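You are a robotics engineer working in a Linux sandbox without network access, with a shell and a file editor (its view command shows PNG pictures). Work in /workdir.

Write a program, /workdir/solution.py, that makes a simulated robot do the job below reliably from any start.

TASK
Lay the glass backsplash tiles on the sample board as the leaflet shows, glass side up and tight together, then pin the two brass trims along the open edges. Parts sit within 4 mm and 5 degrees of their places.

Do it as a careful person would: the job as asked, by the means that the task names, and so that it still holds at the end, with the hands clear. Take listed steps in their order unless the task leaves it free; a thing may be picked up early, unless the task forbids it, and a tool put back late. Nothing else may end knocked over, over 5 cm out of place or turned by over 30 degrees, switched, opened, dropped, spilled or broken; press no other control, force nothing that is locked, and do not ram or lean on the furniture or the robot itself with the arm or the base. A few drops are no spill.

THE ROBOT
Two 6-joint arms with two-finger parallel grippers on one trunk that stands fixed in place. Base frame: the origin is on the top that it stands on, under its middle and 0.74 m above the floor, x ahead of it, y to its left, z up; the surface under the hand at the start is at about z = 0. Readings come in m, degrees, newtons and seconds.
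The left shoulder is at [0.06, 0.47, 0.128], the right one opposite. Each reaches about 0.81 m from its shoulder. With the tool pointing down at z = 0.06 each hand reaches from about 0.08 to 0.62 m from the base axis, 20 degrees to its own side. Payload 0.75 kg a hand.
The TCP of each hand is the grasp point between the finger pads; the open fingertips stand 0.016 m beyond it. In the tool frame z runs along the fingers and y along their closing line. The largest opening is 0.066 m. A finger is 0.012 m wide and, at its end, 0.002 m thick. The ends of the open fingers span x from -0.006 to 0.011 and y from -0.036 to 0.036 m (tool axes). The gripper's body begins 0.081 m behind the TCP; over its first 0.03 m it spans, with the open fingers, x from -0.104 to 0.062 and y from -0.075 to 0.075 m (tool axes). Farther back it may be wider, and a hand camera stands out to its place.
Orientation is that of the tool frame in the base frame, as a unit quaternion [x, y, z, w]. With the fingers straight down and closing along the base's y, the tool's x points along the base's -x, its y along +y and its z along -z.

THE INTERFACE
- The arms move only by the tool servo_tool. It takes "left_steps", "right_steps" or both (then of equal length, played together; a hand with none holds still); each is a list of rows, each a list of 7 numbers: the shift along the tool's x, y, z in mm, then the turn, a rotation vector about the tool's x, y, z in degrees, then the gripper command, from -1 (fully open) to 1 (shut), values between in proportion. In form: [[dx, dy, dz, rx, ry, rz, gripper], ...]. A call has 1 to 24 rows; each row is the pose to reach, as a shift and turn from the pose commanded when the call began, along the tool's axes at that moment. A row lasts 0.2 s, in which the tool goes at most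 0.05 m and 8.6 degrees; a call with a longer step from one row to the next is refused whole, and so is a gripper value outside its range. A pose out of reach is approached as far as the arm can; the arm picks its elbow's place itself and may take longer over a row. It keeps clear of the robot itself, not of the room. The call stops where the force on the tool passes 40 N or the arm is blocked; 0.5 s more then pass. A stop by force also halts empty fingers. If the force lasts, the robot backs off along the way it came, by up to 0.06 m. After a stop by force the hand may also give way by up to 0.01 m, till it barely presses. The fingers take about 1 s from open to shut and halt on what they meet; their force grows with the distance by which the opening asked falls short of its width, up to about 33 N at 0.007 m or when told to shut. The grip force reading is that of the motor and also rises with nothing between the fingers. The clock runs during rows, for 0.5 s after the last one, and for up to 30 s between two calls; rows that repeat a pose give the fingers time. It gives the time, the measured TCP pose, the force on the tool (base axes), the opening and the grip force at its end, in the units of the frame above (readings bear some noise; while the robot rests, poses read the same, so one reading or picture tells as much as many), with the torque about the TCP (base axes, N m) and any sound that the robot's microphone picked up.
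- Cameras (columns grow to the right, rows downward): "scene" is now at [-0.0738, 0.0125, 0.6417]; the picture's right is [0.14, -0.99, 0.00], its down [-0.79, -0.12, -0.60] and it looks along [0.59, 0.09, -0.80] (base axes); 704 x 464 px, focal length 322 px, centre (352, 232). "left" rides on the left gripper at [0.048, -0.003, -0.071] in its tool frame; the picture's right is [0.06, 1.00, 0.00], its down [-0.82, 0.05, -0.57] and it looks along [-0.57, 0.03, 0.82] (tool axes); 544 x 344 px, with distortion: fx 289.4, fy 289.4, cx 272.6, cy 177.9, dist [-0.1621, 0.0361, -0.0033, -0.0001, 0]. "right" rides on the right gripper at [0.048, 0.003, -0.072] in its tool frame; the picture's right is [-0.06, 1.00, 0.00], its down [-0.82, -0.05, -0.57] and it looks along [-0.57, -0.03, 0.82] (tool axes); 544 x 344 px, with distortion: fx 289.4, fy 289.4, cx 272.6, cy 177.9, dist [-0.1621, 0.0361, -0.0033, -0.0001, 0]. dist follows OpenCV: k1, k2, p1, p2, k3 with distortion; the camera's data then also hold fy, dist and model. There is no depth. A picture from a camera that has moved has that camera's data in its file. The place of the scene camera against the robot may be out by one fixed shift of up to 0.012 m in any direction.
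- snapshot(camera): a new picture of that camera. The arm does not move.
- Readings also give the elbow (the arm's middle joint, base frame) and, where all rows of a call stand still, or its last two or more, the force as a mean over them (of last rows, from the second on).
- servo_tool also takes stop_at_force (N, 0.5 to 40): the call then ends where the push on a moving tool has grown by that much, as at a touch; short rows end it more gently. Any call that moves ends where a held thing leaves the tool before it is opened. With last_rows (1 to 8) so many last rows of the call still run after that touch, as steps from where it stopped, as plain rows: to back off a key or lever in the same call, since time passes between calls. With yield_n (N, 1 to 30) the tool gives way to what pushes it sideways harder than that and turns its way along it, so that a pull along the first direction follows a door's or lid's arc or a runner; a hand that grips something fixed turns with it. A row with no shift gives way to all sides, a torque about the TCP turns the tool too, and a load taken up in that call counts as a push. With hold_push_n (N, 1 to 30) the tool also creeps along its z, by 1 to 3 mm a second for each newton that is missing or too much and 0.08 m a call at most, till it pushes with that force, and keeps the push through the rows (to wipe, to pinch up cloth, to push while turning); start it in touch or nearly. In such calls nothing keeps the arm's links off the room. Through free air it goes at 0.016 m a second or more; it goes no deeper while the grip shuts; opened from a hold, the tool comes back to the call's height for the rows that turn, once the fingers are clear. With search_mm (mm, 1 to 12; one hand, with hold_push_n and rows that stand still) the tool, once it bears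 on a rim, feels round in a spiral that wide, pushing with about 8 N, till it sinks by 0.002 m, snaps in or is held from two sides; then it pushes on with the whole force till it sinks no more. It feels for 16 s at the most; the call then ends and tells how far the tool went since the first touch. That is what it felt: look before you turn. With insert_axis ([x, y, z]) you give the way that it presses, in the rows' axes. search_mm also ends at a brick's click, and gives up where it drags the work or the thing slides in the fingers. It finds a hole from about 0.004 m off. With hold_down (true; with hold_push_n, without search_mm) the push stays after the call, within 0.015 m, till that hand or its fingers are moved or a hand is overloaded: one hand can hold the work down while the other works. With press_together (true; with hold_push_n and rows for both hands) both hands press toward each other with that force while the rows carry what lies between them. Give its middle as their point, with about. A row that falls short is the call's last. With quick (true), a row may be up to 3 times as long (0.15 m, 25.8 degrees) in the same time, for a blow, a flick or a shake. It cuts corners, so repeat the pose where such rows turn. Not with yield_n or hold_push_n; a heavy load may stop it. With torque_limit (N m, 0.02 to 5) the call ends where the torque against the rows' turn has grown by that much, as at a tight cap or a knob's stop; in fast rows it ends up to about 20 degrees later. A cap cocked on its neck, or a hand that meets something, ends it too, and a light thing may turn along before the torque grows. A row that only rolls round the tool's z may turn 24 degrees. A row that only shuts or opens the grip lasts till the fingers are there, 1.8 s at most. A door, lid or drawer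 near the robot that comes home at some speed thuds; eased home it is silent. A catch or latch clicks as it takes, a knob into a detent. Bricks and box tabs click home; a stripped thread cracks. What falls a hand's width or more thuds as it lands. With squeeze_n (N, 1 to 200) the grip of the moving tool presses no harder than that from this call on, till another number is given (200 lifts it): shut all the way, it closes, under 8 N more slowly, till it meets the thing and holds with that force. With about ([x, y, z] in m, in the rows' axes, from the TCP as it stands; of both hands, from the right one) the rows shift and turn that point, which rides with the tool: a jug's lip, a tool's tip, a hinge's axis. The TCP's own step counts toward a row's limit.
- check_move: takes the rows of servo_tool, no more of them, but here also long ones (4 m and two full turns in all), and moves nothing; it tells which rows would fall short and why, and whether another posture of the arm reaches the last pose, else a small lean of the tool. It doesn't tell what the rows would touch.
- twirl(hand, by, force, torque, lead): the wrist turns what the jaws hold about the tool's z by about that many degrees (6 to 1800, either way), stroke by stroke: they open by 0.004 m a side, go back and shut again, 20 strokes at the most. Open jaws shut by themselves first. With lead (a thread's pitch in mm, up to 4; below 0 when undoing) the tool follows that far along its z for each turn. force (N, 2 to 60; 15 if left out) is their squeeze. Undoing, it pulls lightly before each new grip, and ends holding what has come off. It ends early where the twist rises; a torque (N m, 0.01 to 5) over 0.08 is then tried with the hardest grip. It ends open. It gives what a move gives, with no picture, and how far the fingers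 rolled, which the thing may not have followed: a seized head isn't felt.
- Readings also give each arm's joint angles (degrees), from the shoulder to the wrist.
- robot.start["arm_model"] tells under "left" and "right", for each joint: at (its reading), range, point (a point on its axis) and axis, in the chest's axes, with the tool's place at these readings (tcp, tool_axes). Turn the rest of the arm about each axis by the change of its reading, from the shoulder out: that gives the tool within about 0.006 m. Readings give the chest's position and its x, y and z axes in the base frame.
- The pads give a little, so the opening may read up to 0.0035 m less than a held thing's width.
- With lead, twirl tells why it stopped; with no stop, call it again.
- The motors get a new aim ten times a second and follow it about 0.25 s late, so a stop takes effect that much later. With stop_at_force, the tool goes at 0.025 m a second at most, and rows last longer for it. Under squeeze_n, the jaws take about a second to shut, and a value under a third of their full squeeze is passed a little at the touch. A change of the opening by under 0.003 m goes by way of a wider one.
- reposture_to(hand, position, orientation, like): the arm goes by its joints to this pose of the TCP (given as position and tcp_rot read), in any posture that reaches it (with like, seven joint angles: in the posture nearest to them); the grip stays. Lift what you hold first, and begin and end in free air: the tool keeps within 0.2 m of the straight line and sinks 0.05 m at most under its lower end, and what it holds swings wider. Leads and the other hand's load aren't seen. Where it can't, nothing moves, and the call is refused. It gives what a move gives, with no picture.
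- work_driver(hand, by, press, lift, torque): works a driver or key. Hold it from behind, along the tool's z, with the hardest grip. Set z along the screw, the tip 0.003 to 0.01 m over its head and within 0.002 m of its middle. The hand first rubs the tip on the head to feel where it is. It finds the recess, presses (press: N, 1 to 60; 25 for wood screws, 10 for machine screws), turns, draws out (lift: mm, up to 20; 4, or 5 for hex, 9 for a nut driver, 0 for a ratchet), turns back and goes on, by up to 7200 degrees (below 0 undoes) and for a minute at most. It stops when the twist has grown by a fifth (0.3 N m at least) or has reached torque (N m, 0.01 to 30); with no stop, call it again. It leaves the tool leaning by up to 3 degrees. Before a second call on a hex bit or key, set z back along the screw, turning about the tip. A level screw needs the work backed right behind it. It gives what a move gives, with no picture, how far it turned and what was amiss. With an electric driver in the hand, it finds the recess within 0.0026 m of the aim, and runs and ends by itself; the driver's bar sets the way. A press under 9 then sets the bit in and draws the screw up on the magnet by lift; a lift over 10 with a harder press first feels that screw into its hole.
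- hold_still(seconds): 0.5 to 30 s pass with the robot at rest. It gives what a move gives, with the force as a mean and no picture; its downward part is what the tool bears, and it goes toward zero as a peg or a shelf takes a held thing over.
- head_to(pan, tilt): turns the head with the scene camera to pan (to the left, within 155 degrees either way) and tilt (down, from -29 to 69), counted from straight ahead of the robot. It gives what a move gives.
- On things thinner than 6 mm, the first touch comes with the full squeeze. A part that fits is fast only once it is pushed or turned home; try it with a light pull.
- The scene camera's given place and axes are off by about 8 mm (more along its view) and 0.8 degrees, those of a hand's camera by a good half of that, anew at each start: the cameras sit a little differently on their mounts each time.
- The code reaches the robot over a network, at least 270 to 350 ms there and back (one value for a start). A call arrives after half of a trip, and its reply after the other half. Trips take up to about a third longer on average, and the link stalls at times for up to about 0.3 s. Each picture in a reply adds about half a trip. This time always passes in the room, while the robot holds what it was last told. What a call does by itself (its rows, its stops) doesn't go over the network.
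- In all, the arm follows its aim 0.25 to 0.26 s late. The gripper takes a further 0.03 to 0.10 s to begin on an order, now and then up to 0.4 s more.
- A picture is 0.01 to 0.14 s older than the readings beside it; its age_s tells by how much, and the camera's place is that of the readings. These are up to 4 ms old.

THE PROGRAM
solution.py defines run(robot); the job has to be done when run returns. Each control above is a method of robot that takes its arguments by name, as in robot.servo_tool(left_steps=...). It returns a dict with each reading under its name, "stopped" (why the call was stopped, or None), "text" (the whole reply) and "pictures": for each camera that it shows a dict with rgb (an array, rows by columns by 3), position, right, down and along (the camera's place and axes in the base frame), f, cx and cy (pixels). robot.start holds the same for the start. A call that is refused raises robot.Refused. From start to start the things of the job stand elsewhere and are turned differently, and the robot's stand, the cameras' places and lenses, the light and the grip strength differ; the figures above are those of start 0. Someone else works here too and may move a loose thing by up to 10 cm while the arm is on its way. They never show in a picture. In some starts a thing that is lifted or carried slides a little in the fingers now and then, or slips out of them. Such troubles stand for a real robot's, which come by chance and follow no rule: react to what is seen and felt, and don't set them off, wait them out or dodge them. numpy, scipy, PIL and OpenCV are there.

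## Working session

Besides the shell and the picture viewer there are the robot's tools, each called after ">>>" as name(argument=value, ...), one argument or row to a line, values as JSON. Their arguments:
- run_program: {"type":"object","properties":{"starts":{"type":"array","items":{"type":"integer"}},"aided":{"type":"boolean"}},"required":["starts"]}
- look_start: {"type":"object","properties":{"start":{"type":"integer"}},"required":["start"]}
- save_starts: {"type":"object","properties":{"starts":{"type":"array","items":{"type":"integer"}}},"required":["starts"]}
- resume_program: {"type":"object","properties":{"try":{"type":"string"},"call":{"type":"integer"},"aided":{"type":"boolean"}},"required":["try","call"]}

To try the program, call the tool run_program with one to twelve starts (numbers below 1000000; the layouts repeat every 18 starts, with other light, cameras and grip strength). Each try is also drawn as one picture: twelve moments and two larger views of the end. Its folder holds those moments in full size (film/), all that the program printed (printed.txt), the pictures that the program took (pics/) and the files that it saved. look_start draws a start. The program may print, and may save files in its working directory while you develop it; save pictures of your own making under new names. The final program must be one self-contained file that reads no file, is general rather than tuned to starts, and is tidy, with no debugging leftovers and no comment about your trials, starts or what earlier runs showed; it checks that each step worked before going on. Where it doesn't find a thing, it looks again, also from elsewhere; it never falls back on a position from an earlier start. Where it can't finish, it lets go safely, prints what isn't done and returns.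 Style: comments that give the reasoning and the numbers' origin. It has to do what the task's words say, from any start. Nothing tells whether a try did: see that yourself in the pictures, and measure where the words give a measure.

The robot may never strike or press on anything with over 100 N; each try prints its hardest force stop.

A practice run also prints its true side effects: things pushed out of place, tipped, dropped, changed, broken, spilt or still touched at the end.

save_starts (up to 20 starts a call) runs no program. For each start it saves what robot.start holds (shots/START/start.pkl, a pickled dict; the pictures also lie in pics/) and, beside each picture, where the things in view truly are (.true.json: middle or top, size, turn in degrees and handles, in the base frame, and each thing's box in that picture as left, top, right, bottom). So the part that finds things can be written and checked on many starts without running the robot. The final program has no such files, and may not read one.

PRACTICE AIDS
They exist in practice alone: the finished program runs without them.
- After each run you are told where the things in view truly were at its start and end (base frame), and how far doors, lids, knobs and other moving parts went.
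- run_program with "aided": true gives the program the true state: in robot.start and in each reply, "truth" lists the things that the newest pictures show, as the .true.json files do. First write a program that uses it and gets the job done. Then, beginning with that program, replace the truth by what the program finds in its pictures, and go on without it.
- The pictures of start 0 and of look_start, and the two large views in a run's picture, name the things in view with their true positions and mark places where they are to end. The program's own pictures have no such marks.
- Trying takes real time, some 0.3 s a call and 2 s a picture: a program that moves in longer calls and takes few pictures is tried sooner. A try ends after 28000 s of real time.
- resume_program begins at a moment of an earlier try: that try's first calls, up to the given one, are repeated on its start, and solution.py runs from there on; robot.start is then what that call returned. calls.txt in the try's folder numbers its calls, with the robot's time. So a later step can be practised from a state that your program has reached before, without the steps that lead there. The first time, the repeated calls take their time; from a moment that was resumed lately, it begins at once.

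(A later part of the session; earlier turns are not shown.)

```bash
cd /workdir; cat src/p1_geometry.py
```

```text
import itertools
import math
from collections import namedtuple

import cv2
import numpy as np
from scipy.spatial.transform import Rotation

MM = 0.001
DEG = math.pi / 180


# ---------------------------------------------------------------------------
# Poses: 4 x 4 matrices in metres
# ---------------------------------------------------------------------------

def shift(x=0.0, y=0.0, z=0.0):
    pose = np.eye(4)
    pose[:3, 3] = x, y, z
    return pose


def turn(axis, angle):
    """A turn about x (0), y (1) or z (2)."""
    i, j = (axis + 1) % 3, (axis + 2) % 3
    pose = np.eye(4)
    pose[i, i] = pose[j, j] = math.cos(angle)
    pose[j, i] = math.sin(angle)
    pose[i, j] = -pose[j, i]
    return pose


def inverse(pose):
    back = np.eye(4)
    back[:3, :3] = pose[:3, :3].T
    back[:3, 3] = -pose[:3, :3].T @ pose[:3, 3]
    return back


def apply(pose, points):
    return np.asarray(points) @ pose[:3, :3].T + pose[:3, 3]


def to_pose(step):
    """The pose of a step, which is a shift followed by a rotation vector."""
    pose = shift(*step[:3])
    pose[:3, :3] = Rotation.from_rotvec(step[3:]).as_matrix()
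    return pose


def to_step(pose):
    return np.r_[pose[:3, 3], Rotation.from_matrix(pose[:3, :3]).as_rotvec()]


def frame(axes, origin):
    """A pose from rounded axes (as columns), made exactly square."""
    u, _, v = np.linalg.svd(axes)
    pose = shift(*origin)
    pose[:3, :3] = u @ v
    return pose


def adjoint(pose):
    """Carries a small step from the axes of a pose to those of its parent."""
    axes = pose[:3, :3]
    return np.block([[axes, np.cross(pose[:3, 3], axes.T).T], [np.zeros((3, 3)), axes]])


def spread(*sigmas):
    """The covariance of a step from (mm, degrees) or from six such figures."""
    sigmas = np.repeat(sigmas, 6 // len(sigmas))
    return np.diag((sigmas * np.repeat([MM, DEG], 3)) ** 2)


def heading(pose):
    return math.atan2(pose[1, 0], pose[0, 0])


def level(pose):
    """The same place and heading, without any tilt."""
    return shift(*pose[:3, 3]) @ turn(2, heading(pose))


def wrap(angle):
    return (angle + math.pi) % (2 * math.pi) - math.pi


def distance(a, b):
    return float(np.linalg.norm(a[:3, 3] - b[:3, 3]))


def ramp(value, zero, one):
    return np.clip((value - zero) / (one - zero), 0, 1)


# ---------------------------------------------------------------------------
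# The things of the job. Sizes were measured in hand-camera pictures.
# ---------------------------------------------------------------------------

Box = namedtuple("Box", "low high colour")
Kind = namedtuple("Kind", "name size colour")


def box_mm(low, high, colour):
    return Box(np.array(low) * MM, np.array(high) * MM, colour)


def kind_mm(name, size, colour):
    return Kind(name, tuple(length * MM for length in size), colour)


# The board's frame lies in the middle of its top face, x to the right and y
# upward as the leaflet draws it, with the fixed brass rails at left and top.
SLAB = box_mm((-155, -122.5, -20), (155, 122.5, 0), "grey")
RAILS = [box_mm((-147, -72.5, 0), (-135, 114.5, 14), "brass"),
         box_mm((-147, 102.5, 0), (127, 114.5, 14), "brass")]
CORNER = np.array([-135, 102.5]) * MM
BOARD_TOP = 20 * MM
HOLES = np.array([(-122, -79), (90, -79), (121.5, -60), (121.5, 77)]) * MM
HOLE_RADIUS = 3.15 * MM

# A part's frame lies in its middle, x along it and z toward its show side.
GREEN = kind_mm("green tile", (100, 50, 8), "green")
GREEN_HALF = kind_mm("green half tile", (50, 50, 8), "green")
WHITE = kind_mm("white tile", (100, 50, 8), "white")
WHITE_HALF = kind_mm("white half tile", (50, 50, 8), "white")
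TEAL = kind_mm("teal tile", (100, 50, 8), "teal")
TEAL_HALF = kind_mm("teal half tile", (50, 50, 8), "teal")
MOSAIC = kind_mm("blue mosaic strip", (125, 25, 8), "blue")
LONG_TRIM = kind_mm("long brass trim", (262, 12, 14), "brass")
SHORT_TRIM = kind_mm("short brass trim", (187, 12, 14), "brass")
PIN_LENGTH, PIN_RADIUS, PIN_FROM_END = 9 * MM, 2.5 * MM, 25 * MM

TILE_KINDS = [GREEN, GREEN_HALF, WHITE, WHITE_HALF, TEAL, TEAL_HALF, MOSAIC]
TRIM_KINDS = [SHORT_TRIM, LONG_TRIM]

# A kind of part and the pose on the board where one belongs.
Slot = namedtuple("Slot", "kind place")


def tile_rows(*rows):
    """Slots for rows of tiles from the top rail down, each from the left rail on."""
    slots, top = [], CORNER[1]
    for row in rows:
        ends = CORNER[0] + np.cumsum([kind.size[0] for kind in row])
        slots.append([Slot(kind, shift(end - kind.size[0] / 2, top - kind.size[1] / 2, kind.size[2] / 2))
                      for kind, end in zip(row, ends)])
        top -= row[0].size[1]
    return slots


def trim_slot(kind, holes):
    x, y = holes[1] - holes[0]
    return Slot(kind, shift(*holes.mean(0), kind.size[2] / 2) @ turn(2, math.atan2(y, x)))


# Steps 2 to 5 of the leaflet lay one row each.
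ROWS = tile_rows((GREEN, GREEN, GREEN_HALF), (MOSAIC, MOSAIC),
                 (WHITE_HALF, WHITE, WHITE), (GREEN, TEAL, TEAL_HALF))
# Step 6 pins both trims, in no given order. The short one goes first, for
# then each trim has a stop just beyond its +x end: the top rail, the short trim.
TRIMS = [trim_slot(SHORT_TRIM, HOLES[2:]), trim_slot(LONG_TRIM, HOLES[:2])]


def part_box(kind):
    half = np.array(kind.size) / 2
    return Box(-half, half, kind.colour)


def slot_box(slot):
    corners = apply(slot.place, box_corners(part_box(slot.kind)))
    return Box(corners.min(0), corners.max(0), slot.kind.colour)


def pin_feet(kind):
    x = kind.size[0] / 2 - PIN_FROM_END
    return np.array([(sign * x, 0, -kind.size[2] / 2 - PIN_LENGTH) for sign in (-1, 1)])


def outline_points(length, width, spacing=12 * MM):
    """A grid of points over a rectangle in the plane z = 0."""
    x, y = (np.linspace(-side / 2, side / 2, math.ceil(side / spacing) + 1) for side in (length, width))
    return np.array([(a, b, 0) for a in x for b in y])


def box_corners(box):
    return np.array(list(itertools.product(*zip(box.low, box.high))))


def box_distance(box, points):
    """How far points lie outside a box; zero within it."""
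    return np.linalg.norm(np.maximum(np.maximum(box.low - points, points - box.high), 0), axis=-1)


def same_looks(kind):
    """The turns about a part's z that leave it looking the same."""
    count = 4 if kind.size[0] == kind.size[1] else 2
    return [turn(2, 2 * math.pi * k / count) for k in range(count)]


# ---------------------------------------------------------------------------
# The arms. Link lengths are those of robot.start["arm_model"].
# ---------------------------------------------------------------------------

SIDES = {"left": -1, "right": 1}
UPPER_ARM, UPPER_ARM_BEND = math.hypot(0.06, 0.3), math.atan2(0.06, 0.3)
FOREARM, WRIST_TO_TCP = 0.3, 0.1997
# "The hand" here is the middle of the fingertips' edge, with the tool's axes.
TCP_TO_HAND = shift(4.3 * MM, 0, 16 * MM)
TIP_HALF_WIDTH = 4.9 * MM
FULL_GAP = 66 * MM
POINTING_DOWN = turn(1, math.pi)
# The joints' ranges less a margin. The elbow stays bent and the wrist folded,
# clear of the postures in which small moves of the hand swing the joints.
JOINT_LOW = np.array([-150, -90, 32, -150, 20, -168]) * DEG
JOINT_HIGH = np.array([150, 66, 165, 150, 120, 168]) * DEG


def shoulder(side):
    return np.array([0.06, -0.47 * SIDES[side], 0.1281])


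def arm_frames(side, joints):
    """The poses of the elbow, the wrist and the hand."""
    elbow = (shift(*shoulder(side)) @ turn(2, joints[0]) @ turn(1, joints[1])
             @ shift(0.06, 0, 0.3) @ turn(1, joints[2]))
    wrist = elbow @ shift(z=FOREARM) @ turn(2, joints[3]) @ turn(1, joints[4])
    return elbow, wrist, wrist @ turn(2, joints[5]) @ shift(z=WRIST_TO_TCP) @ TCP_TO_HAND


def forward(side, joints):
    return arm_frames(side, joints)[2]


def backward(side, hand):
    """The joints (elbow up) that put the hand at a pose; None out of reach."""
    x, y, z = apply(hand, -TCP_TO_HAND[:3, 3] - (0, 0, WRIST_TO_TCP)) - shoulder(side)
    out = math.hypot(x, y)
    cosine = (out * out + z * z - UPPER_ARM ** 2 - FOREARM ** 2) / (2 * UPPER_ARM * FOREARM)
    if abs(cosine) > 1:
        return None
    bend = math.acos(cosine)
    swing = math.atan2(y, x)
    lift = (math.atan2(out, z) - UPPER_ARM_BEND
            - math.atan2(FOREARM * math.sin(bend), UPPER_ARM + FOREARM * cosine))
    elbow = bend + UPPER_ARM_BEND
    rest = turn(1, -lift - elbow) @ turn(2, -swing) @ hand
    return np.array([swing, lift, elbow, math.atan2(rest[1, 2], rest[0, 2]),
                     math.acos(max(-1.0, min(1.0, rest[2, 2]))), math.atan2(rest[2, 1], -rest[2, 0])])


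def given_mount(side):
    """The camera's pose on the hand as the robot reports it."""
    s = SIDES[side]
    axes = [[-0.0598 * s, -0.8157, -0.5755], [0.9982, -0.049 * s, -0.0342 * s], [0, -0.5765, 0.8171]]
    return inverse(TCP_TO_HAND) @ frame(np.array(axes), (0.048, 0.003 * s, -0.0714))


# A finger in the hand's frame (mm), y counted outward from its inner tip.
# Three straight edges of its silhouette serve to find the camera's true mount.
FINGER_EDGES = np.array([[(4.9, -0.1, 0), (-4.9, -0.1, 0)],
                         [(-4.9, -0.1, 0), (-21.55, 4.56, -46)],
                         [(4.9, 1.82, 0), (14.1, 22.2, -46)]]) * MM
FINGER_OUTLINE = np.array([(-32, 7.5, -76), (-4.9, -0.1, 0), (4.9, -0.1, 0), (4.9, 1.8, 0),
                           (14.1, 22.2, -46), (17, 27, -58), (24, 29, -62), (26, 60, -62),
                           (-4, 80, -76)]) * MM
# The gripper's body as the task gives it, with the wrist behind it.
HAND_BODY = box_mm((-108, -75, -150), (66, 75, -72), None)


def on_finger(points, gap, sign):
    return (points + (0, gap / 2, 0)) * (1, sign, 1)
```

```bash
cd /workdir; cat src/p2_vision.py
```

```text
# ---------------------------------------------------------------------------
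# Pictures
# ---------------------------------------------------------------------------

# Hues are log(R/G) and log(B/G), counted from the board's grey.
WOOD_HUE, TRAY_HUE, GREEN_HUE = (0.14, -0.22), (-0.19, 0.11), (-0.17, -0.19)
USUAL_CAST, CAST_SIGMA = np.array([0.06, -0.08]), 0.07
WOOD_OVER_GREY = 0.22  # the table is this much brighter than board and trays (log)
EDGE_NOISE = 0.35  # px, what is left of blur and bloom along a whole edge


class Picture:
    """A hand camera's picture, with the camera's pose and what the fingers hide."""

    def __init__(self, data, mount, hand, gap):
        self.data, self.mount, self.gap = data, mount, gap
        self.camera = hand @ mount
        self.hand = hand
        self.rgb = cv2.GaussianBlur(data["rgb"].astype(np.float32), (0, 0), 0.6)
        self.size = np.array(self.rgb.shape[1::-1])
        self.free = self._free_of_fingers()
        self.colours = self._colours()

    def project(self, points):
        """Pixels of points in the camera's frame; far outside if out of view."""
        depth = np.maximum(points[..., 2], 1e-3)
        x, y = points[..., 0] / depth, points[..., 1] / depth
        # The lens model holds out to the picture's corners, a slope of about 1.4.
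        squeeze = np.minimum(1, 1.9 / np.maximum(np.hypot(x, y), 1e-9))
        x, y = x * squeeze, y * squeeze
        k1, k2, p1, p2, k3 = self.data["dist"]
        r2 = x * x + y * y
        gain = 1 + r2 * (k1 + r2 * (k2 + r2 * k3))
        return np.stack([self.data["f"] * (x * gain + 2 * p1 * x * y + p2 * (r2 + 2 * x * x)) + self.data["cx"],
                         self.data["fy"] * (y * gain + 2 * p2 * x * y + p1 * (r2 + 2 * y * y)) + self.data["cy"]], -1)

    def pixels(self, points):
        """Pixels of points in the base frame."""
        return self.project(apply(inverse(self.camera), points))

    def shows(self, pixels):
        return sample(self.free, pixels) > 0.99

    def _free_of_fingers(self):
        hidden = np.zeros(self.rgb.shape[:2], np.uint8)
        for sign in (1, -1):
            corners = on_finger(FINGER_OUTLINE, self.gap, sign)
            ring = np.linspace(corners, np.roll(corners, -1, 0), 12, axis=1).reshape(-1, 3)
            cv2.fillPoly(hidden, [np.round(self.project(apply(inverse(self.mount), ring))).astype(np.int32)], 1)
        hidden[[0, -1]] = hidden[:, [0, -1]] = 1
        return 1 - cv2.dilate(hidden, np.ones((7, 7), np.uint8)).astype(np.float32)

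    def _colours(self):
        """For each material, a map from 0 to 1 of how much a pixel looks like it."""
        logs = np.log(self.rgb + 5)
        a, b, light = logs[..., 0] - logs[..., 1], logs[..., 2] - logs[..., 1], logs[..., 1]
        usable = (self.free > 0) & (self.rgb.max(2) < 250) & (self.rgb.max(2) > 50)
        cast = colour_cast(a[usable], b[usable])
        a, b = a - cast[0], b - cast[1]

        def near(hue, within):
            return ramp(np.hypot(a - hue[0], b - hue[1]), 2 * within, within)

        grey, wood, tray = near((0, 0), 0.06), near(WOOD_HUE, 0.07), near(TRAY_HUE, 0.07)
        # White glass has the board's hue too, so grey counts little toward the plain brightness.
        plain = np.r_[light[(grey > 0.9) & usable][::3], light[(tray > 0.9) & usable],
                      light[(wood > 0.9) & (self.free > 0)] - WOOD_OVER_GREY]
        light = light - (np.median(plain) if len(plain) > 500 else math.log(150))
        glare = ramp(self.rgb.min(2), 215, 245)
        white = np.maximum(near((-0.02, 0.01), 0.08) * ramp(light, 0.05, 0.35), glare)
        blue = ramp(b, 0.17, 0.25) * ramp(a, -0.03, -0.1)
        yellow = ramp(-b - 0.9 * a, 0.14, 0.26) * ramp(a, -0.14, -0.08)
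        return {"grey": grey * ramp(light, -0.9, -0.6) * ramp(light, 0.5, 0.3),
                "wood": wood,
                "green": ramp(-a - b, 0.1, 0.22) * ramp(a, -0.02, -0.07) * ramp(b, -0.02, -0.08) * ramp(a, -0.4, -0.3),
                "teal": ramp(-a - 1.5 * np.abs(b - 0.02), 0.18, 0.32),
                "blue": blue,
                "dark blue": blue * ramp(b, 0.33, 0.42),
                "light blue": blue * ramp(b, 0.44, 0.35),
                "white": white,
                "glare": glare,
                "yellow": yellow,
                "brass": np.maximum(yellow, glare),
                "dark": ramp(light, -0.25, -0.6)}


def sample(image, pixels):
    """Values of an image between its pixels; zero outside it."""
    pixels = np.asarray(pixels, np.float32)
    rows = pixels.reshape(-1, pixels.shape[-2] if pixels.ndim > 1 else 1, 2)
    values = cv2.remap(image, rows, None, cv2.INTER_LINEAR, borderMode=cv2.BORDER_CONSTANT)
    return values.reshape(pixels.shape[:-1] + image.shape[2:])


def colour_cast(a, b):
    """The tint of light and camera: the offset that best explains the three large surfaces."""
    counts = np.histogram2d(a, b, bins=121, range=[(-0.605, 0.605)] * 2)[0]
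    density = cv2.GaussianBlur(counts.astype(np.float32), (0, 0), 2.0)
    score = sum(np.roll(density, (-round(100 * da), -round(100 * db)), (0, 1)) * weight
                for (da, db), weight in (((0, 0), 1.0), (WOOD_HUE, 0.7), (TRAY_HUE, 1.0)))
    offsets = np.stack(np.mgrid[-60:61, -60:61], -1) / 100
    score = (score + 1e-6) * np.exp(-0.5 * np.sum(((offsets - USUAL_CAST) / CAST_SIGMA) ** 2, -1))
    return offsets[np.unravel_index(score.argmax(), score.shape)].astype(np.float32)


# ---------------------------------------------------------------------------
# Fitting known shapes to the edges in a picture
# ---------------------------------------------------------------------------

# Points along one edge, its direction, a point on its inner side, the material
# on that side, and whether that side is brighter (1), darker (-1) or either (0).
Edge = namedtuple("Edge", "points direction inner colour brighter")
Fit = namedtuple("Fit", "pose covariance support seen")


def straight_edge(start, end, inner, colour, brighter=0):
    length = np.linalg.norm(end - start)
    count = max(3, round(length / (4 * MM)))
    places = (np.arange(count)[:, None] + 1) / (count + 1)
    return Edge(start + places * (end - start), (end - start) / length, inner, colour, brighter)


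def box_edges(box, eye, top_only=False):
    """The edges of a box's silhouette as seen from eye, or those of its top face."""
    bounds, edges = np.array([box.low, box.high]), []
    faces = np.array([eye < box.low, eye > box.high])
    for along, i, j in itertools.product(range(3), (0, 1), (0, 1)):
        first, second = [axis for axis in range(3) if axis != along]
        if not (along < 2 and j == 1 if top_only else faces[i, first] != faces[j, second]):
            continue
        start, end = bounds.copy()
        start[first] = end[first] = bounds[i, first]
        start[second] = end[second] = bounds[j, second]
        inner = bounds.mean(0)
        if top_only:
            inner[2] = box.high[2]
        edges.append(straight_edge(start, end, inner, box.colour))
    return edges


def hole_edges():
    angles = np.arange(8) * math.pi / 4
    ring = np.c_[np.cos(angles), np.sin(angles), 0 * angles]
    return [Edge(np.r_[hole, 0] + HOLE_RADIUS * ring, np.cross((0, 0, 1), ring), np.r_[hole, 0], "dark", -1)
            for hole in HOLES]


def behind(box, points, eye, margin):
    """Which points a box, grown by margin, hides from eye."""
    rays = eye - points
    rays[np.abs(rays) < 1e-9] = 1e-9
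    near, far = (box.low - margin - points) / rays, (box.high + margin - points) / rays
    return np.maximum(near, far).min(1) > np.maximum(np.minimum(near, far).max(1), 0)


class Shape:
    """Boxes, and maybe further edges, that move together."""

    def __init__(self, boxes, fixed_edges=(), plain=()):
        self.boxes, self.fixed_edges, self.plain = list(boxes), list(fixed_edges), list(plain)

    def edges(self, eye):
        """The edges that show from eye, which is given in the shape's own frame."""
        edges = [(edge, None) for edge in self.fixed_edges]
        edges += [(edge, box) for box in self.boxes for edge in box_edges(box, eye)]
        shown = []
        for edge, owner in edges:
            keep = np.ones(len(edge.points), bool)
            for box in self.boxes + self.plain:
                if box is not owner:
                    keep &= ~behind(box, edge.points, eye, 0.7 * MM)
            shown.append((edge, keep))
        return shown


class Outline:
    """A shape's edge points as they fall in a picture at one pose."""

    def __init__(self, picture, shape, pose, covers=()):
        local = inverse(picture.camera) @ pose
        shown = shape.edges(inverse(local)[:3, 3])

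        def gather(field):
            return np.concatenate([np.broadcast_to(getattr(edge, field), edge.points.shape) for edge, _ in shown])

        points, keep = gather("points"), np.concatenate([keep for _, keep in shown])
        which = np.repeat(np.arange(len(shown)), [len(keep) for _, keep in shown])
        for box, place in covers:
            keep &= ~behind(box, apply(inverse(place) @ pose, points), apply(inverse(place), picture.camera[:3, 3]), 2 * MM)
        pixels = picture.project(apply(local, points))
        keep &= picture.shows(pixels)
        self.points, self.pixels, self.which = points[keep], pixels[keep], which[keep]
        self.edges, self.picture = [edge for edge, _ in shown], picture
        along = picture.project(apply(local, self.points + 1e-4 * gather("direction")[keep])) - self.pixels
        inward = picture.project(apply(local, self.points + 1e-3 * (gather("inner")[keep] - self.points))) - self.pixels
        self.spacing = np.linalg.norm(along, axis=1) * 40  # px between neighbouring points
        self.along = along / np.maximum(np.linalg.norm(along, axis=1, keepdims=True), 1e-12)
        across = self.along[:, ::-1] * (1, -1)
        self.outward = across * np.where(np.sum(across * inward, 1) > 0, -1, 1)[:, None]
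        # How far each point moves outward in the picture for a step of the shape.
        moved = [picture.project(apply(local @ to_pose(1e-5 * step), self.points)) for step in np.eye(6)]
        self.slopes = np.sum((np.array(moved) - self.pixels) * self.outward, -1).T / 1e-5

    def strengths(self, reach):
        """How much it looks like this edge, from reach px inside to reach px outside."""
        offsets = np.arange(-reach - 2, reach + 3)
        pixels = self.pixels[:, None] + offsets[:, None] * self.outward[:, None]
        profile = sum(sample(self.picture.rgb, pixels + k * self.along[:, None]) for k in (-1.5, 0, 1.5)) / 3
        change = profile[:, 1:-3] - profile[:, 3:-1]
        contrast = np.linalg.norm(change, axis=2)
        likeness = np.ones_like(contrast)
        for index in np.unique(self.which):
            edge, rows = self.edges[index], self.which == index
            if edge.colour:
                inside = sample(self.picture.colours[edge.colour], pixels[rows])
                likeness[rows] = 0.25 + 0.55 * inside[:, :-4] + 0.2 * np.maximum(inside[:, :-4] - inside[:, 4:], 0)
            contrast[rows] *= edge.brighter * change[rows].sum(2) >= 0
        peak = np.ones_like(contrast, bool)
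        peak[:, [0, -1]] = False
        peak[:, 1:-1] = (contrast[:, 1:-1] >= contrast[:, 2:]) & (contrast[:, 1:-1] > contrast[:, :-2])
        # Grain gives contrasts up to about 10 grey levels, a real edge 30 or more.
        strength = peak * likeness * (contrast ** 2 / (contrast ** 2 + 20 ** 2)) * self.picture.shows(pixels[:, 2:-2])
        left, right = np.roll(contrast, 1, 1), np.roll(contrast, -1, 1)
        fraction = np.clip(0.5 * (left - right) / np.minimum(left - 2 * contrast + right, -1e-6), -0.5, 0.5)
        return strength, offsets[2:-2] + fraction


def likeliest_step(outline, covariance, tries=300):
    """The step that brings most of an outline onto edges.

    Each try ties a few random points to edges that are still plausible for
    them, narrowing its pose as it goes. So stray edges can't trap the fit.
    """
    slopes, rng = outline.slopes, np.random.default_rng(0)
    sigmas = np.sqrt(np.einsum("ni,ij,nj->n", slopes, covariance, slopes))
    reach = int(np.clip(3 * np.percentile(sigmas, 80), 4, 50))
    strength, offsets = outline.strengths(reach)
    steps, spreads = np.zeros((tries, 6)), np.tile(covariance, (tries, 1, 1))
    # Short edges fix directions that long ones leave open, so they are drawn more often.
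    chances = 1 / np.sqrt(np.bincount(outline.which)[outline.which])
    for _ in range(14):
        point = rng.choice(len(slopes), tries, p=chances / chances.sum())
        gain = np.einsum("tij,tj->ti", spreads, slopes[point])
        variance = np.sum(gain * slopes[point], 1) + 0.7 ** 2
        miss = offsets[point] - np.sum(steps * slopes[point], 1)[:, None]
        odds = np.cumsum(strength[point] ** 2 * np.exp(-0.25 * miss ** 2 / variance[:, None]), 1)
        drawn = rng.random(tries) * (odds[:, -1] + 0.03)
        tied = drawn < odds[:, -1]
        miss = miss[np.arange(tries), (odds > drawn[:, None]).argmax(1)]
        steps += gain * (tied * miss / variance)[:, None]
        spreads -= gain[:, :, None] * gain[:, None] * (tied / variance)[:, None, None]
    soft = cv2.GaussianBlur(strength.astype(np.float32), (7, 1), 1.2) * 3
    columns = np.clip(np.round(steps @ slopes.T).astype(int) + reach, 0, 2 * reach)
    weights = np.minimum(1, 12 / np.bincount(outline.which)[outline.which]) ** 0.5
    scores = soft[np.arange(len(slopes)), columns] @ weights
    scores -= 0.25 * np.einsum("ti,ij,tj->t", steps, np.linalg.inv(covariance), steps)
    return steps[scores.argmax()]


def fit_shape(picture, shape, guess, covariance, covers=()):
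    """Fits a shape near a guess, whose covariance is given in the shape's own axes.

    covers are (box, pose) pairs that may stand in front of it. The fit's support
    is the share of the outline that lies on fitting edges, seen its length in px.
    """
    pose, prior = guess, np.linalg.inv(covariance)
    outline = Outline(picture, shape, pose, covers)
    for stage in range(6):
        if len(outline.points) < 8:
            return Fit(guess, covariance, 0.0, 0.0)
        if stage < 2:
            step = likeliest_step(outline, covariance if stage == 0 else covariance / 6)
        else:
            strength, offsets = outline.strengths(4)
            best = (strength * np.exp(-0.5 * (offsets / 1.5) ** 2)).argmax(1)
            strength, miss = (values[np.arange(len(best)), best] for values in (strength, offsets))
            # The errors along one edge go together: it counts as four points at most.
            weights = strength / (1 + (miss / 0.7) ** 2) ** 2 / EDGE_NOISE ** 2
            weights *= np.minimum(1, 4 / np.bincount(outline.which)[outline.which])
            information = prior + outline.slopes.T @ (outline.slopes * weights[:, None])
            step = np.linalg.solve(information, outline.slopes.T @ (weights * miss) - prior @ to_step(inverse(guess) @ pose))
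        pose = pose @ to_pose(step)
        if stage < 5:
            outline = Outline(picture, shape, pose, covers)
    lengths = np.minimum(outline.spacing, 8)
    # From close up, the rounding of an edge spans more than a pixel.
    allowed = np.maximum(1, 0.5 * MM * np.linalg.norm(outline.slopes[:, :3], axis=1))
    support = np.sum(lengths * ramp(strength, 0.08, 0.35) * ramp(np.abs(miss) / allowed, 1.8, 1.0)) / lengths.sum()
    return Fit(pose, np.linalg.inv(information), float(support), float(lengths.sum()))


def finger_shape(gap):
    edges = []
    for sign in (1, -1):
        inner = on_finger(np.array([0, 6, -18]) * MM, gap, sign)
        edges += [straight_edge(*on_finger(ends, gap, sign), inner, None, -1) for ends in FINGER_EDGES]
    return Shape([], edges)


def bevelled(box):
    """A brass bar as its outline shows it: its edges are rounded off."""
    return Box(box.low + 0.35 * MM, box.high - 0.35 * MM, box.colour)


def glass(box):
    """A tile's glass stands 1.7 mm back from the rim of a backing 3 mm thick."""
    return Box(box.low + np.array([1.7, 1.7, 3]) * MM, box.high - np.array([1.7, 1.7, 0]) * MM, box.colour)


def part_shape(kind):
    if kind == MOSAIC:
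        square = glass(box_mm((-12.5, -12.5, -4), (12.5, 12.5, 4), None))
        return Shape([Box(square.low + (k * 25 * MM, 0, 0), square.high + (k * 25 * MM, 0, 0), "light blue" if k % 2 else "dark blue")
                      for k in range(-2, 3)])
    return Shape([(bevelled if kind in TRIM_KINDS else glass)(part_box(kind))])


def board_shape(laid=(), with_tiles=True):
    """The board with what is laid on it. Without their own edges, tiles still hide others."""
    tiles = [slot_box(slot) for slot in laid if slot.kind in TILE_KINDS]
    bars = RAILS + [slot_box(slot) for slot in laid if slot.kind in TRIM_KINDS]
    tops = [SLAB] + [glass(box) for box in tiles if with_tiles]
    edges = [edge for box in tops for edge in box_edges(box, np.zeros(3), top_only=True)]
    return Shape(map(bevelled, bars), edges + hole_edges(), [Box(box.low, box.high - (0, 0, MM), None) for box in tiles])


def laid_shape(slot, others):
    """A laid part, less what its neighbours hide of it."""
    corners = [apply(inverse(slot.place), box_corners(box)) for box in RAILS + [slot_box(other) for other in others]]
    return Shape(part_shape(slot.kind).boxes, plain=[Box(each.min(0), each.max(0) - (0, 0, MM), None) for each in corners])


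Looks = namedtuple("Looks", "shades whole runs_on")


def looks(picture, kind, pose):
    """How much a part's top has of each colour, and whether it is seen to end, or to run on, where it should end."""
    length, width, thickness = kind.size

    def shade(colour, points):
        pixels = picture.pixels(apply(pose, points + (0, 0, thickness / 2)))
        shown = picture.shows(pixels)
        return sample(picture.colours[colour], pixels[shown]).mean() if shown.mean() > 0.3 else math.nan

    top = outline_points(length - 8 * MM, width - 8 * MM, 4 * MM)
    shades = {other.colour: np.nan_to_num(shade(other.colour, top))
              for other in TILE_KINDS + TRIM_KINDS if other.size == kind.size}
    if "white" in shades:
        # Any glass may glare, so glare says little.
        shades["white"] -= 0.75 * np.nan_to_num(shade("glare", top))
    beyond = outline_points(6 * MM, width - 8 * MM, 3 * MM) + (length / 2 + 16 * MM, 0, -thickness / 2)
    ends = np.array([shade(kind.colour, apply(turned, beyond)) for turned in same_looks(kind)])
    return Looks(shades, bool(np.all(ends < 0.6)), bool(np.any(ends > 0.6)))


# ---------------------------------------------------------------------------
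# Searching a picture for things whose place isn't known
# ---------------------------------------------------------------------------

WORK_AREA = np.array([(0.02, -0.75), (0.72, 0.75)])  # what the hands can reach on the table
SIGHT = 0.42  # farther from the camera, a pixel covers more than 1.5 mm


class PlanView:
    """A picture as seen from straight above, true to scale at one height."""

    def __init__(self, picture, height, cell):
        self.picture, self.height, self.cell = picture, height, cell
        eye, ahead = picture.camera[:3, 3], picture.camera[:3, 2]
        self.middle = eye[:2] + ahead[:2] * min((eye[2] - height) / max(-ahead[2], 0.1), 0.25)
        self.half = round(0.36 / cell)
        cells = np.stack(np.mgrid[-self.half:self.half + 1, -self.half:self.half + 1][::-1], -1)
        self.points = np.dstack([self.middle + cells * cell, np.full(cells.shape[:2], height)])
        self.pixels = picture.pixels(self.points).astype(np.float32)
        near = np.linalg.norm(self.points[..., :2] - eye[:2], axis=2) < SIGHT
        inside = np.all((self.points[..., :2] > WORK_AREA[0]) & (self.points[..., :2] < WORK_AREA[1]), 2)
        self.shown = (picture.shows(self.pixels) & near & inside).astype(np.float32)

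    def colour(self, name):
        return sample(self.picture.colours[name], self.pixels)

    def search(self, maps, angles, score, count):
        """The best few level poses for a pattern, as (score, pose).

        score gets a function mean(map, x, y, length, width), which gives at every
        cell the mean of a map over that rectangle in the pattern's axes, and the
        share of the rectangle that is shown.
        """
        size, found = 2 * self.half + 1, []
        layers = np.dstack([layer * self.shown for layer in maps] + [self.shown]).astype(np.float32)
        for angle in angles:
            warp = cv2.getRotationMatrix2D((self.half, self.half), angle / DEG, 1)
            turned = cv2.split(cv2.warpAffine(layers, warp, (size, size)))

            def mean(index, x, y, length, width):
                cells = tuple(2 * int(side / self.cell / 2) + 1 for side in (length, width))
                offset = (-round(y / self.cell), -round(x / self.cell))
                total, shown = (np.roll(cv2.blur(turned[k], cells, borderType=cv2.BORDER_CONSTANT), offset, (0, 1))
                                for k in (index, -1))
                return total / (shown + 0.05), shown

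            scores = score(mean).astype(np.float32)
            for _ in range(count):
                _, value, _, (column, row) = cv2.minMaxLoc(scores)
                place = (np.array([column, row]) - self.half) * self.cell
                found.append((value, shift(*self.middle, self.height) @ turn(2, angle) @ shift(*place)))
                cv2.circle(scores, (column, row), round(0.02 / self.cell), -9.0, -1)
        best = []
        for value, pose in sorted(found, key=lambda item: -item[0]):
            if len(best) < count and all(distance(pose, other) > 0.02 or abs(wrap(heading(pose) - heading(other))) > 25 * DEG
                                         for _, other in best):
                best.append((value, pose))
        return best


def sides_mean(mean, index, length, width, gap, band):
    """A map's means in bands along the four sides of a rectangle, gap outside it."""
    x, y = length / 2 + gap + band / 2, width / 2 + gap + band / 2
    return ([mean(index, sign * x, 0, band, width) for sign in (1, -1)]
            + [mean(index, 0, sign * y, length, band) for sign in (1, -1)])


def board_guesses(picture):
    """Poses at which a grey slab shows, with brass where its rails belong."""
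    plan = PlanView(picture, BOARD_TOP, 4 * MM)
    tiles = sum(plan.colour(name) for name in ("green", "teal", "blue", "white"))
    slab = np.minimum(plan.colour("grey") + 0.5 * tiles, 1)
    length, width = (SLAB.high - SLAB.low)[:2]

    def score(mean):
        inside, shown = mean(0, 0, 0, length, width)
        total = inside * ramp(shown, 0.1, 0.5)
        for outside, seen in sides_mean(mean, 0, length, width, 4 * MM, 20 * MM):
            total += 0.25 * (0.5 - outside) * ramp(seen, 0, 0.4) * inside
        for rail in RAILS:
            brass, seen = mean(1, *(rail.low + rail.high)[:2] / 2, *((rail.high - rail.low)[:2] + 16 * MM))
            total += 0.6 * (brass - 0.1) * ramp(seen, 0, 0.4) * inside
        return total

    return [pose for _, pose in plan.search([slab, plan.colour("brass")], np.arange(0, 360, 5) * DEG, score, 4)]


def part_guesses(picture, kind, height, count):
    """Poses at which a patch of a part's colour and size shows."""
    plan = PlanView(picture, height + kind.size[2] / 2, 3 * MM)
    own = plan.colour(kind.colour)
    length, width = kind.size[:2]

    def score(mean):
        # Glare hides the glass's colour in places, so it counts for a little.
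        inside, shown = mean(1, 0, 0, length - 3 * MM, width - 3 * MM)
        sides = sides_mean(mean, 0, length, width, 6 * MM, 9 * MM)
        spill = np.max([outside + 0.4 * (1 - seen) for outside, seen in sides], 0)
        return inside * ramp(shown, 0.3, 0.8) - 0.6 * spill - 0.1 * sum(outside for outside, _ in sides)

    angles = np.arange(0, 360 / len(same_looks(kind)), 4 if kind.colour == "brass" else 7.5) * DEG
    found = plan.search([own, np.maximum(own, 0.5 * plan.colour("glare"))], angles, score, count)
    return [pose @ shift(z=-kind.size[2] / 2) for value, pose in found if value > 0.2]
```

```bash
cd /workdir; cat src/p3_arm.py src/p4_things.py
```

```text
# ---------------------------------------------------------------------------
# Moving an arm
# ---------------------------------------------------------------------------

# Friction stops each joint this far short of its command, whichever way it
# goes (measured from commands and readings). At the shoulder it grows with reach.
JOINT_LAG = np.array([0.13, 0.5, 0.33, 0.12, 0.15, 0.2]) * DEG
JOINT_LAG_PER_METRE = np.array([0, 1.25, 0, 0, 0, 0]) * DEG
# The joints give like springs (N m per radian, measured by pressing on the table).
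JOINT_STIFFNESS = np.array([143, 380, 380, 80, 240, 10])
ROW_SHIFT, ROW_TURN, CALL_ROWS = 49 * MM, 8.4 * DEG, 24  # the limits of servo_tool
TRAVEL_STEP, CAREFUL_STEP = 30 * MM, 8 * MM  # per row of 0.2 s
SAFE_LEEWAY = 8 * DEG  # what JOINT_LOW and JOINT_HIGH leave to the real limits


class Trouble(Exception):
    """A step didn't work out."""


class Arm:
    """One arm. Poses are true ones: its calibration is added to what it reads."""

    def __init__(self, robot, side):
        self.robot, self.side = robot, side
        self.offsets = np.zeros(6)
        self.mount = given_mount(side)
        self.read(robot.start)
        self.opening = self.gap
        self.command, self.command_known = self.reading, False
        self.load = None

    def read(self, reply):
        self.reading = shift(*reply[self.side + "_position"])
        self.reading[:3, :3] = Rotation.from_quat(reply[self.side + "_tcp_rot"]).as_matrix()
        self.gap = reply[self.side + "_finger_gap"]
        self.force = np.array(reply[self.side + "_contact_force"])

    @property
    def joints(self):
        return backward(self.side, self.reading @ TCP_TO_HAND) + self.offsets

    @property
    def hand(self):
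        return forward(self.side, self.joints)

    def solve(self, hand, leeway=0.0):
        """The true joints for a pose, or None if they aren't within their ranges."""
        joints = backward(self.side, hand)
        if joints is None:
            return None
        read = joints - self.offsets
        return joints if np.all((read > JOINT_LOW - leeway) & (read < JOINT_HIGH + leeway)) else None

    def picture(self):
        data = self.robot.snapshot(camera=self.side)["pictures"][self.side]
        # The arm settles a little after a call, so the picture's own pose is the fresher reading.
        camera = frame(np.array([data["right"], data["down"], data["along"]]).T, data["position"])
        self.reading = camera @ inverse(TCP_TO_HAND @ given_mount(self.side))
        return Picture(data, self.mount, self.hand, self.gap)

    def line(self, start, goal, step):
        """Joints along a straight line of the hand, turning as the joints would by themselves."""
        end = self.solve(goal, SAFE_LEEWAY / 2)
        if end is None:
            raise Trouble(f"the {self.side} arm can't reach {np.round(goal[:3, 3], 3)}")
        begin = forward(self.side, start)
        count = math.ceil(max(distance(begin, goal) / step, np.abs(end - start).max() / (6 * DEG), 1))
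        swung, straight = np.linspace(start, end, count + 1)[1:], []
        for joints, place in zip(swung, np.linspace(begin[:3, 3], goal[:3, 3], count + 1)[1:]):
            pose = forward(self.side, joints)
            pose[:3, 3] = place
            straight.append(self.solve(pose, SAFE_LEEWAY))
        return list(swung) if any(joints is None for joints in straight) else straight

    def give(self, joints, force):
        """How far beyond the joints their command must lie for the hand to push with a force."""
        place = forward(self.side, joints)[:3, 3]
        levers = [(forward(self.side, joints + 1e-6 * step)[:3, 3] - place) / 1e-6 for step in np.eye(6)]
        return np.array(levers) @ force / JOINT_STIFFNESS

    def move(self, *legs, pressing=False, force=None):
        """Plays legs in order, each a pose to travel to, a (pose, step) pair or a new opening.

        With a force, the hand ends by pushing with it. Merely aiming beyond a stop
        would push askew, as the arm is four times softer sideways than along its reach.
        """
        legs = [(leg, TRAVEL_STEP) if isinstance(leg, np.ndarray) else leg for leg in legs]
        joints, rows = self.joints, []
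        for leg, following in zip(legs, legs[1:] + [None]):
            if not isinstance(leg, tuple):
                self.opening = leg
                rows.append((rows[-1][0] if rows else self.command, leg))
                continue
            goal, step = leg
            lag = JOINT_LAG + JOINT_LAG_PER_METRE * np.linalg.norm(goal[:3, 3] - shoulder(self.side))
            for ahead in self.line(joints, goal, step):
                lead = lag * np.clip((ahead - joints) / (0.04 * DEG), -1, 1)
                rows.append((self._tool(ahead + lead), self.opening))
                joints = ahead
            if following is None and force is not None:
                rows += [(self._tool(joints + lead + share * self.give(joints, force)), self.opening) for share in (0.35, 0.7, 1, 1)]
            elif not isinstance(following, tuple) or following[1] < step:
                # The joints need 0.4 s to catch up. Then the command falls back
                # to where they are, or they would slowly creep on toward it.
                rows += [rows[-1]] * 2 + [(self._tool(joints), self.opening)]
        stopped = self.play(rows)
        if stopped:
            raise Trouble(f"the {self.side} arm {stopped}")
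        if not pressing and force is None:
            # The robot doesn't tell its command, but in free air the reading now shows it.
            drift = to_step(inverse(self.command) @ self.reading)
            self.command = self.command @ to_pose(drift * (0.6 if self.command_known else 1))
            self.command_known = True

    def reach(self, goal, within):
        """Corrects what a move has left of its error. A degree counts as 1.7 mm."""
        for _ in range(3):
            if np.linalg.norm(to_step(inverse(self.hand) @ goal) * np.repeat([1, 0.1], 3)) > within:
                self.move(goal)

    @property
    def holding(self):
        """The pads give, so the gap reads up to 3.5 mm less than what they hold."""
        return self.load is not None and -5 * MM < self.gap - self.load.width < 2.5 * MM

    def _tool(self, joints):
        return forward(self.side, joints - self.offsets) @ inverse(TCP_TO_HAND)

    def play(self, rows, **options):
        """Sends (tool pose, opening) rows, split as the robot's limits ask. Returns why it stopped short, or None."""
        fine, last = [], self.command
        for pose, opening in rows:
            step = to_step(inverse(last) @ pose)
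            count = math.ceil(max(np.linalg.norm(step[:3]) / ROW_SHIFT, np.linalg.norm(step[3:]) / ROW_TURN, 1))
            fine += [(last @ to_pose(step * (k + 1) / count), opening) for k in range(count)]
            last = pose
        for first in range(0, len(fine), CALL_ROWS):
            chunk = fine[first:first + CALL_ROWS]
            steps = [(to_step(inverse(self.command) @ pose) / np.repeat([MM, DEG], 3)).round(3).tolist()
                     + [float(np.clip(1 - 2 * opening / FULL_GAP, -1, 1))] for pose, opening in chunk]
            try:
                reply = self.robot.servo_tool(**{self.side + "_steps": steps}, **options)
            except self.robot.Refused as refusal:
                return f"was refused a move: {refusal}"
            self.read(reply)
            self.command, self.opening = chunk[-1]
            if reply["stopped"]:
                self.command, self.command_known = self.reading, False
                return reply["stopped"]
        return None


# ---------------------------------------------------------------------------
# Where things are
# ---------------------------------------------------------------------------

# The joints read off by constant angles, drawn anew at each start. With those
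# known, the hand's pose is still out by about this much, changing with posture.
OFFSET_SIGMA = np.array([1.5, 1.5, 1.5, 3, 3, 3]) * DEG
LEFT_OVER = spread(1.8, 0.45)
# The share of an outline that has to lie on edges. Chance fits are more likely the
# wider the search; a part's fit may be weaker, as its colour is checked too.
SURE_SUPPORT, GOOD_SUPPORT, FAIR_SUPPORT = 0.8, 0.72, 0.6


class Calibration:
    """A Kalman filter over both arms' joint offsets and the board's place and heading."""

    def __init__(self):
        self.state = np.zeros(15)
        self.covariance = np.diag(np.r_[OFFSET_SIGMA, OFFSET_SIGMA, 1, 1, 10] ** 2)

    def board(self, state=None):
        x, y, angle = (self.state if state is None else state)[12:]
        return shift(x, y, BOARD_TOP) @ turn(2, angle)

    def learn(self, arm, fit):
        """Takes in a fit of the board, made where the arm now stands. False if it makes no sense."""
        own = slice(0, 6) if arm.side == "left" else slice(6, 12)
        read, seen = arm.joints - arm.offsets, inverse(arm.hand) @ fit.pose

        def miss(state):
            return to_step(inverse(forward(arm.side, read + state[own]) @ seen) @ self.board(state))

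        # Second try: the board is loose, and may have been moved since the last view.
        for moved in (self.covariance[12, 12] == 1, True):
            prior, covariance = self.state.copy(), self.covariance.copy()
            if moved:
                prior[12:] = *fit.pose[:2, 3], heading(fit.pose)
                covariance[12:, 12:] += np.diag([0.1, 0.1, 0.5]) ** 2
            state = prior
            for _ in range(3):
                slopes = np.array([miss(state + 1e-6 * step) - miss(state) for step in np.eye(15)]).T / 1e-6
                surprise = slopes @ (state - prior) - miss(state)
                weights = np.linalg.inv(slopes @ covariance @ slopes.T + fit.covariance + LEFT_OVER)
                gain = covariance @ slopes.T @ weights
                state = prior + gain @ surprise
            if surprise @ weights @ surprise < 30:  # chi-square, 6 degrees of freedom
                self.state, self.covariance = state, covariance - gain @ slopes @ covariance
                return True
        return False


def refit(picture, shape, guess, prior, slack, covers=(), least=GOOD_SUPPORT):
    """Fits a shape where it should be, and also with the slack that a nudge would need. None if neither fits."""
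    near, far = (fit_shape(picture, shape, guess, prior + more, covers) for more in (0, slack))
    fit = far if far.support > max(near.support + 0.05, least + 0.1) else near
    return fit if fit.support > least and fit.seen > 60 else None


class Thing:
    """The board or a loose part, followed from picture to picture."""

    least_support = GOOD_SUPPORT

    def __init__(self, pose, covariance, seen_from=None):
        self.pose, self.covariance, self.seen_from = pose, covariance, seen_from

    def follow(self, picture, shape, slack, covers=()):
        # The hand's hidden error changes with its way since the last picture.
        way = np.ones(6) if self.seen_from is None else to_step(inverse(self.seen_from) @ picture.hand)
        share = min(1.0, np.linalg.norm(way[:3]) / 0.1 + np.linalg.norm(way[3:]) / 0.5)
        prior = self.covariance + share * LEFT_OVER + spread(0.3, 0.1)
        fit = refit(picture, shape, self.pose, prior, slack, covers, self.least_support)
        if fit:
            self.pose, self.covariance, self.seen_from = fit.pose, fit.covariance, picture.hand
        return fit is not None


class Part(Thing):
    """A loose part. Its colour is voted on by all pictures of it."""

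    least_support = FAIR_SUPPORT

    def __init__(self, kind, pose, covariance, seen_from=None, rank=(True, 1.0)):
        super().__init__(pose, covariance, seen_from)
        self.kind, self.rank = kind, rank
        self.votes, self.astray = {}, False
        self.pins_known = kind in TILE_KINDS

    def vote(self, shades):
        for colour, shade in shades.items():
            self.votes[colour] = self.votes.get(colour, 0) + shade
        self.kind = max((kind for kind in TILE_KINDS + TRIM_KINDS if kind.size == self.kind.size),
                        key=lambda kind: self.votes[kind.colour])

    def overlaps(self, other):
        return any(box_distance(part_box(a.kind), (inverse(a.pose) @ b.pose)[:3, 3] * (1, 1, 0)) < 6 * MM
                   and abs(a.pose[2, 3] - b.pose[2, 3]) < 0.03 for a, b in ((self, other), (other, self)))


class Load:
    """A part in the fingers. hold is its pose in the hand's frame."""

    def __init__(self, part, hand):
        self.part, self.kind = part, part.kind
        # Shutting puts the part midway between the pads and square to them.
        hold = inverse(hand) @ part.pose
        across = int(np.abs(hold[1, :3]).argmax())
        self.width = self.kind.size[across]
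        normal = hold[:3, across] * np.sign(hold[1, across])
        self.hold = to_pose(np.r_[0, 0, 0, np.cross(normal, (0, 1, 0))]) @ hold
        self.hold[1, 3] = 0

    def follow(self, picture):
        """Between the pads it can only slide and swing in their plane."""
        into_part = np.kron(np.eye(2), self.hold[:3, :3].T)
        prior, slack = (into_part @ covariance @ into_part.T
                        for covariance in (spread(1.5, 0.6, 1.2, 0.6, 1.2, 0.5), spread(6, 0.5, 4, 1, 6, 0.5)))
        fit = refit(picture, part_shape(self.kind), picture.hand @ self.hold, prior, slack, least=FAIR_SUPPORT)
        if fit:
            self.hold = inverse(picture.hand) @ fit.pose
        return fit is not None


def sighted_parts(picture, kind, count, tilt):
    """Fits of the parts of one kind that a picture shows, with their looks. They may lie tilted by about tilt degrees."""
    # The usual height of a part's middle. If it lies lower, it is farther along the line of sight.
    for guess in part_guesses(picture, kind, 24 * MM, count):
        ray = (inverse(guess) @ picture.camera)[:3, 3]
        prior = spread(6, 6, 4, tilt, tilt, 5)
        prior[:3, :3] += np.outer(ray, ray) * (12 * MM / ray[2]) ** 2
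        if kind in TRIM_KINDS:
            prior[0, 0] += (12 * MM) ** 2
        fit = fit_shape(picture, part_shape(kind), guess, prior)
        seen = looks(picture, kind, fit.pose)
        if fit.support > SURE_SUPPORT and fit.seen > 120 and -8 * MM < fit.pose[2, 3] < 55 * MM and max(seen.shades.values()) > 0.2:
            yield fit, seen


def find_mount(arm):
    """Finds where the camera truly sits, from the open fingers in its picture."""
    picture = arm.picture()
    picture.camera, picture.free[4:-4, 4:-4] = arm.mount, 1
    # The task gives about 4 mm and 0.4 degrees for this error.
    turned = adjoint(arm.mount)
    fit = fit_shape(picture, finger_shape(arm.gap), np.eye(4), turned @ spread(4, 4, 5.5, 0.3, 0.3, 0.3) @ turned.T)
    if fit.support > 0.85:
        arm.mount = inverse(fit.pose) @ arm.mount
    return fit.support > 0.85


def find_board(picture, shape, covers=(), near=None):
    """The best fit of the board anywhere in a picture, or None."""
    wide = spread(12, 12, 12, 4, 4, 5)
    fits = [] if near is None else [fit_shape(picture, shape, near, wide, covers)]
    if not fits or fits[0].support < 0.85:
        fits += [fit_shape(picture, shape, guess, wide, covers) for guess in board_guesses(picture)]
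    fits = [fit for fit in fits if fit.support > GOOD_SUPPORT and fit.seen > 500 and fit.covariance[:2, :2].trace() < (3 * MM) ** 2]
    return max(fits, key=lambda fit: fit.support, default=None)


def hand_pose(x, y, z, facing, lean=0.0):
    """A hand whose camera faces this way; the fingers lean that way too by lean."""
    return shift(x, y, z) @ turn(2, facing) @ turn(1, -lean) @ POINTING_DOWN


def vantage(target, height, facing, lean):
    """The hand at a height, with a point just under the fingertips in its picture."""
    hand = hand_pose(0, 0, height, facing, lean)
    eye, ray = apply(hand, (0.044, 0, -0.087)), hand[:3, :3] @ (-0.35, 0, 1)
    return shift(*(target - eye - ray * (target[2] - eye[2]) / ray[2])) @ hand
```

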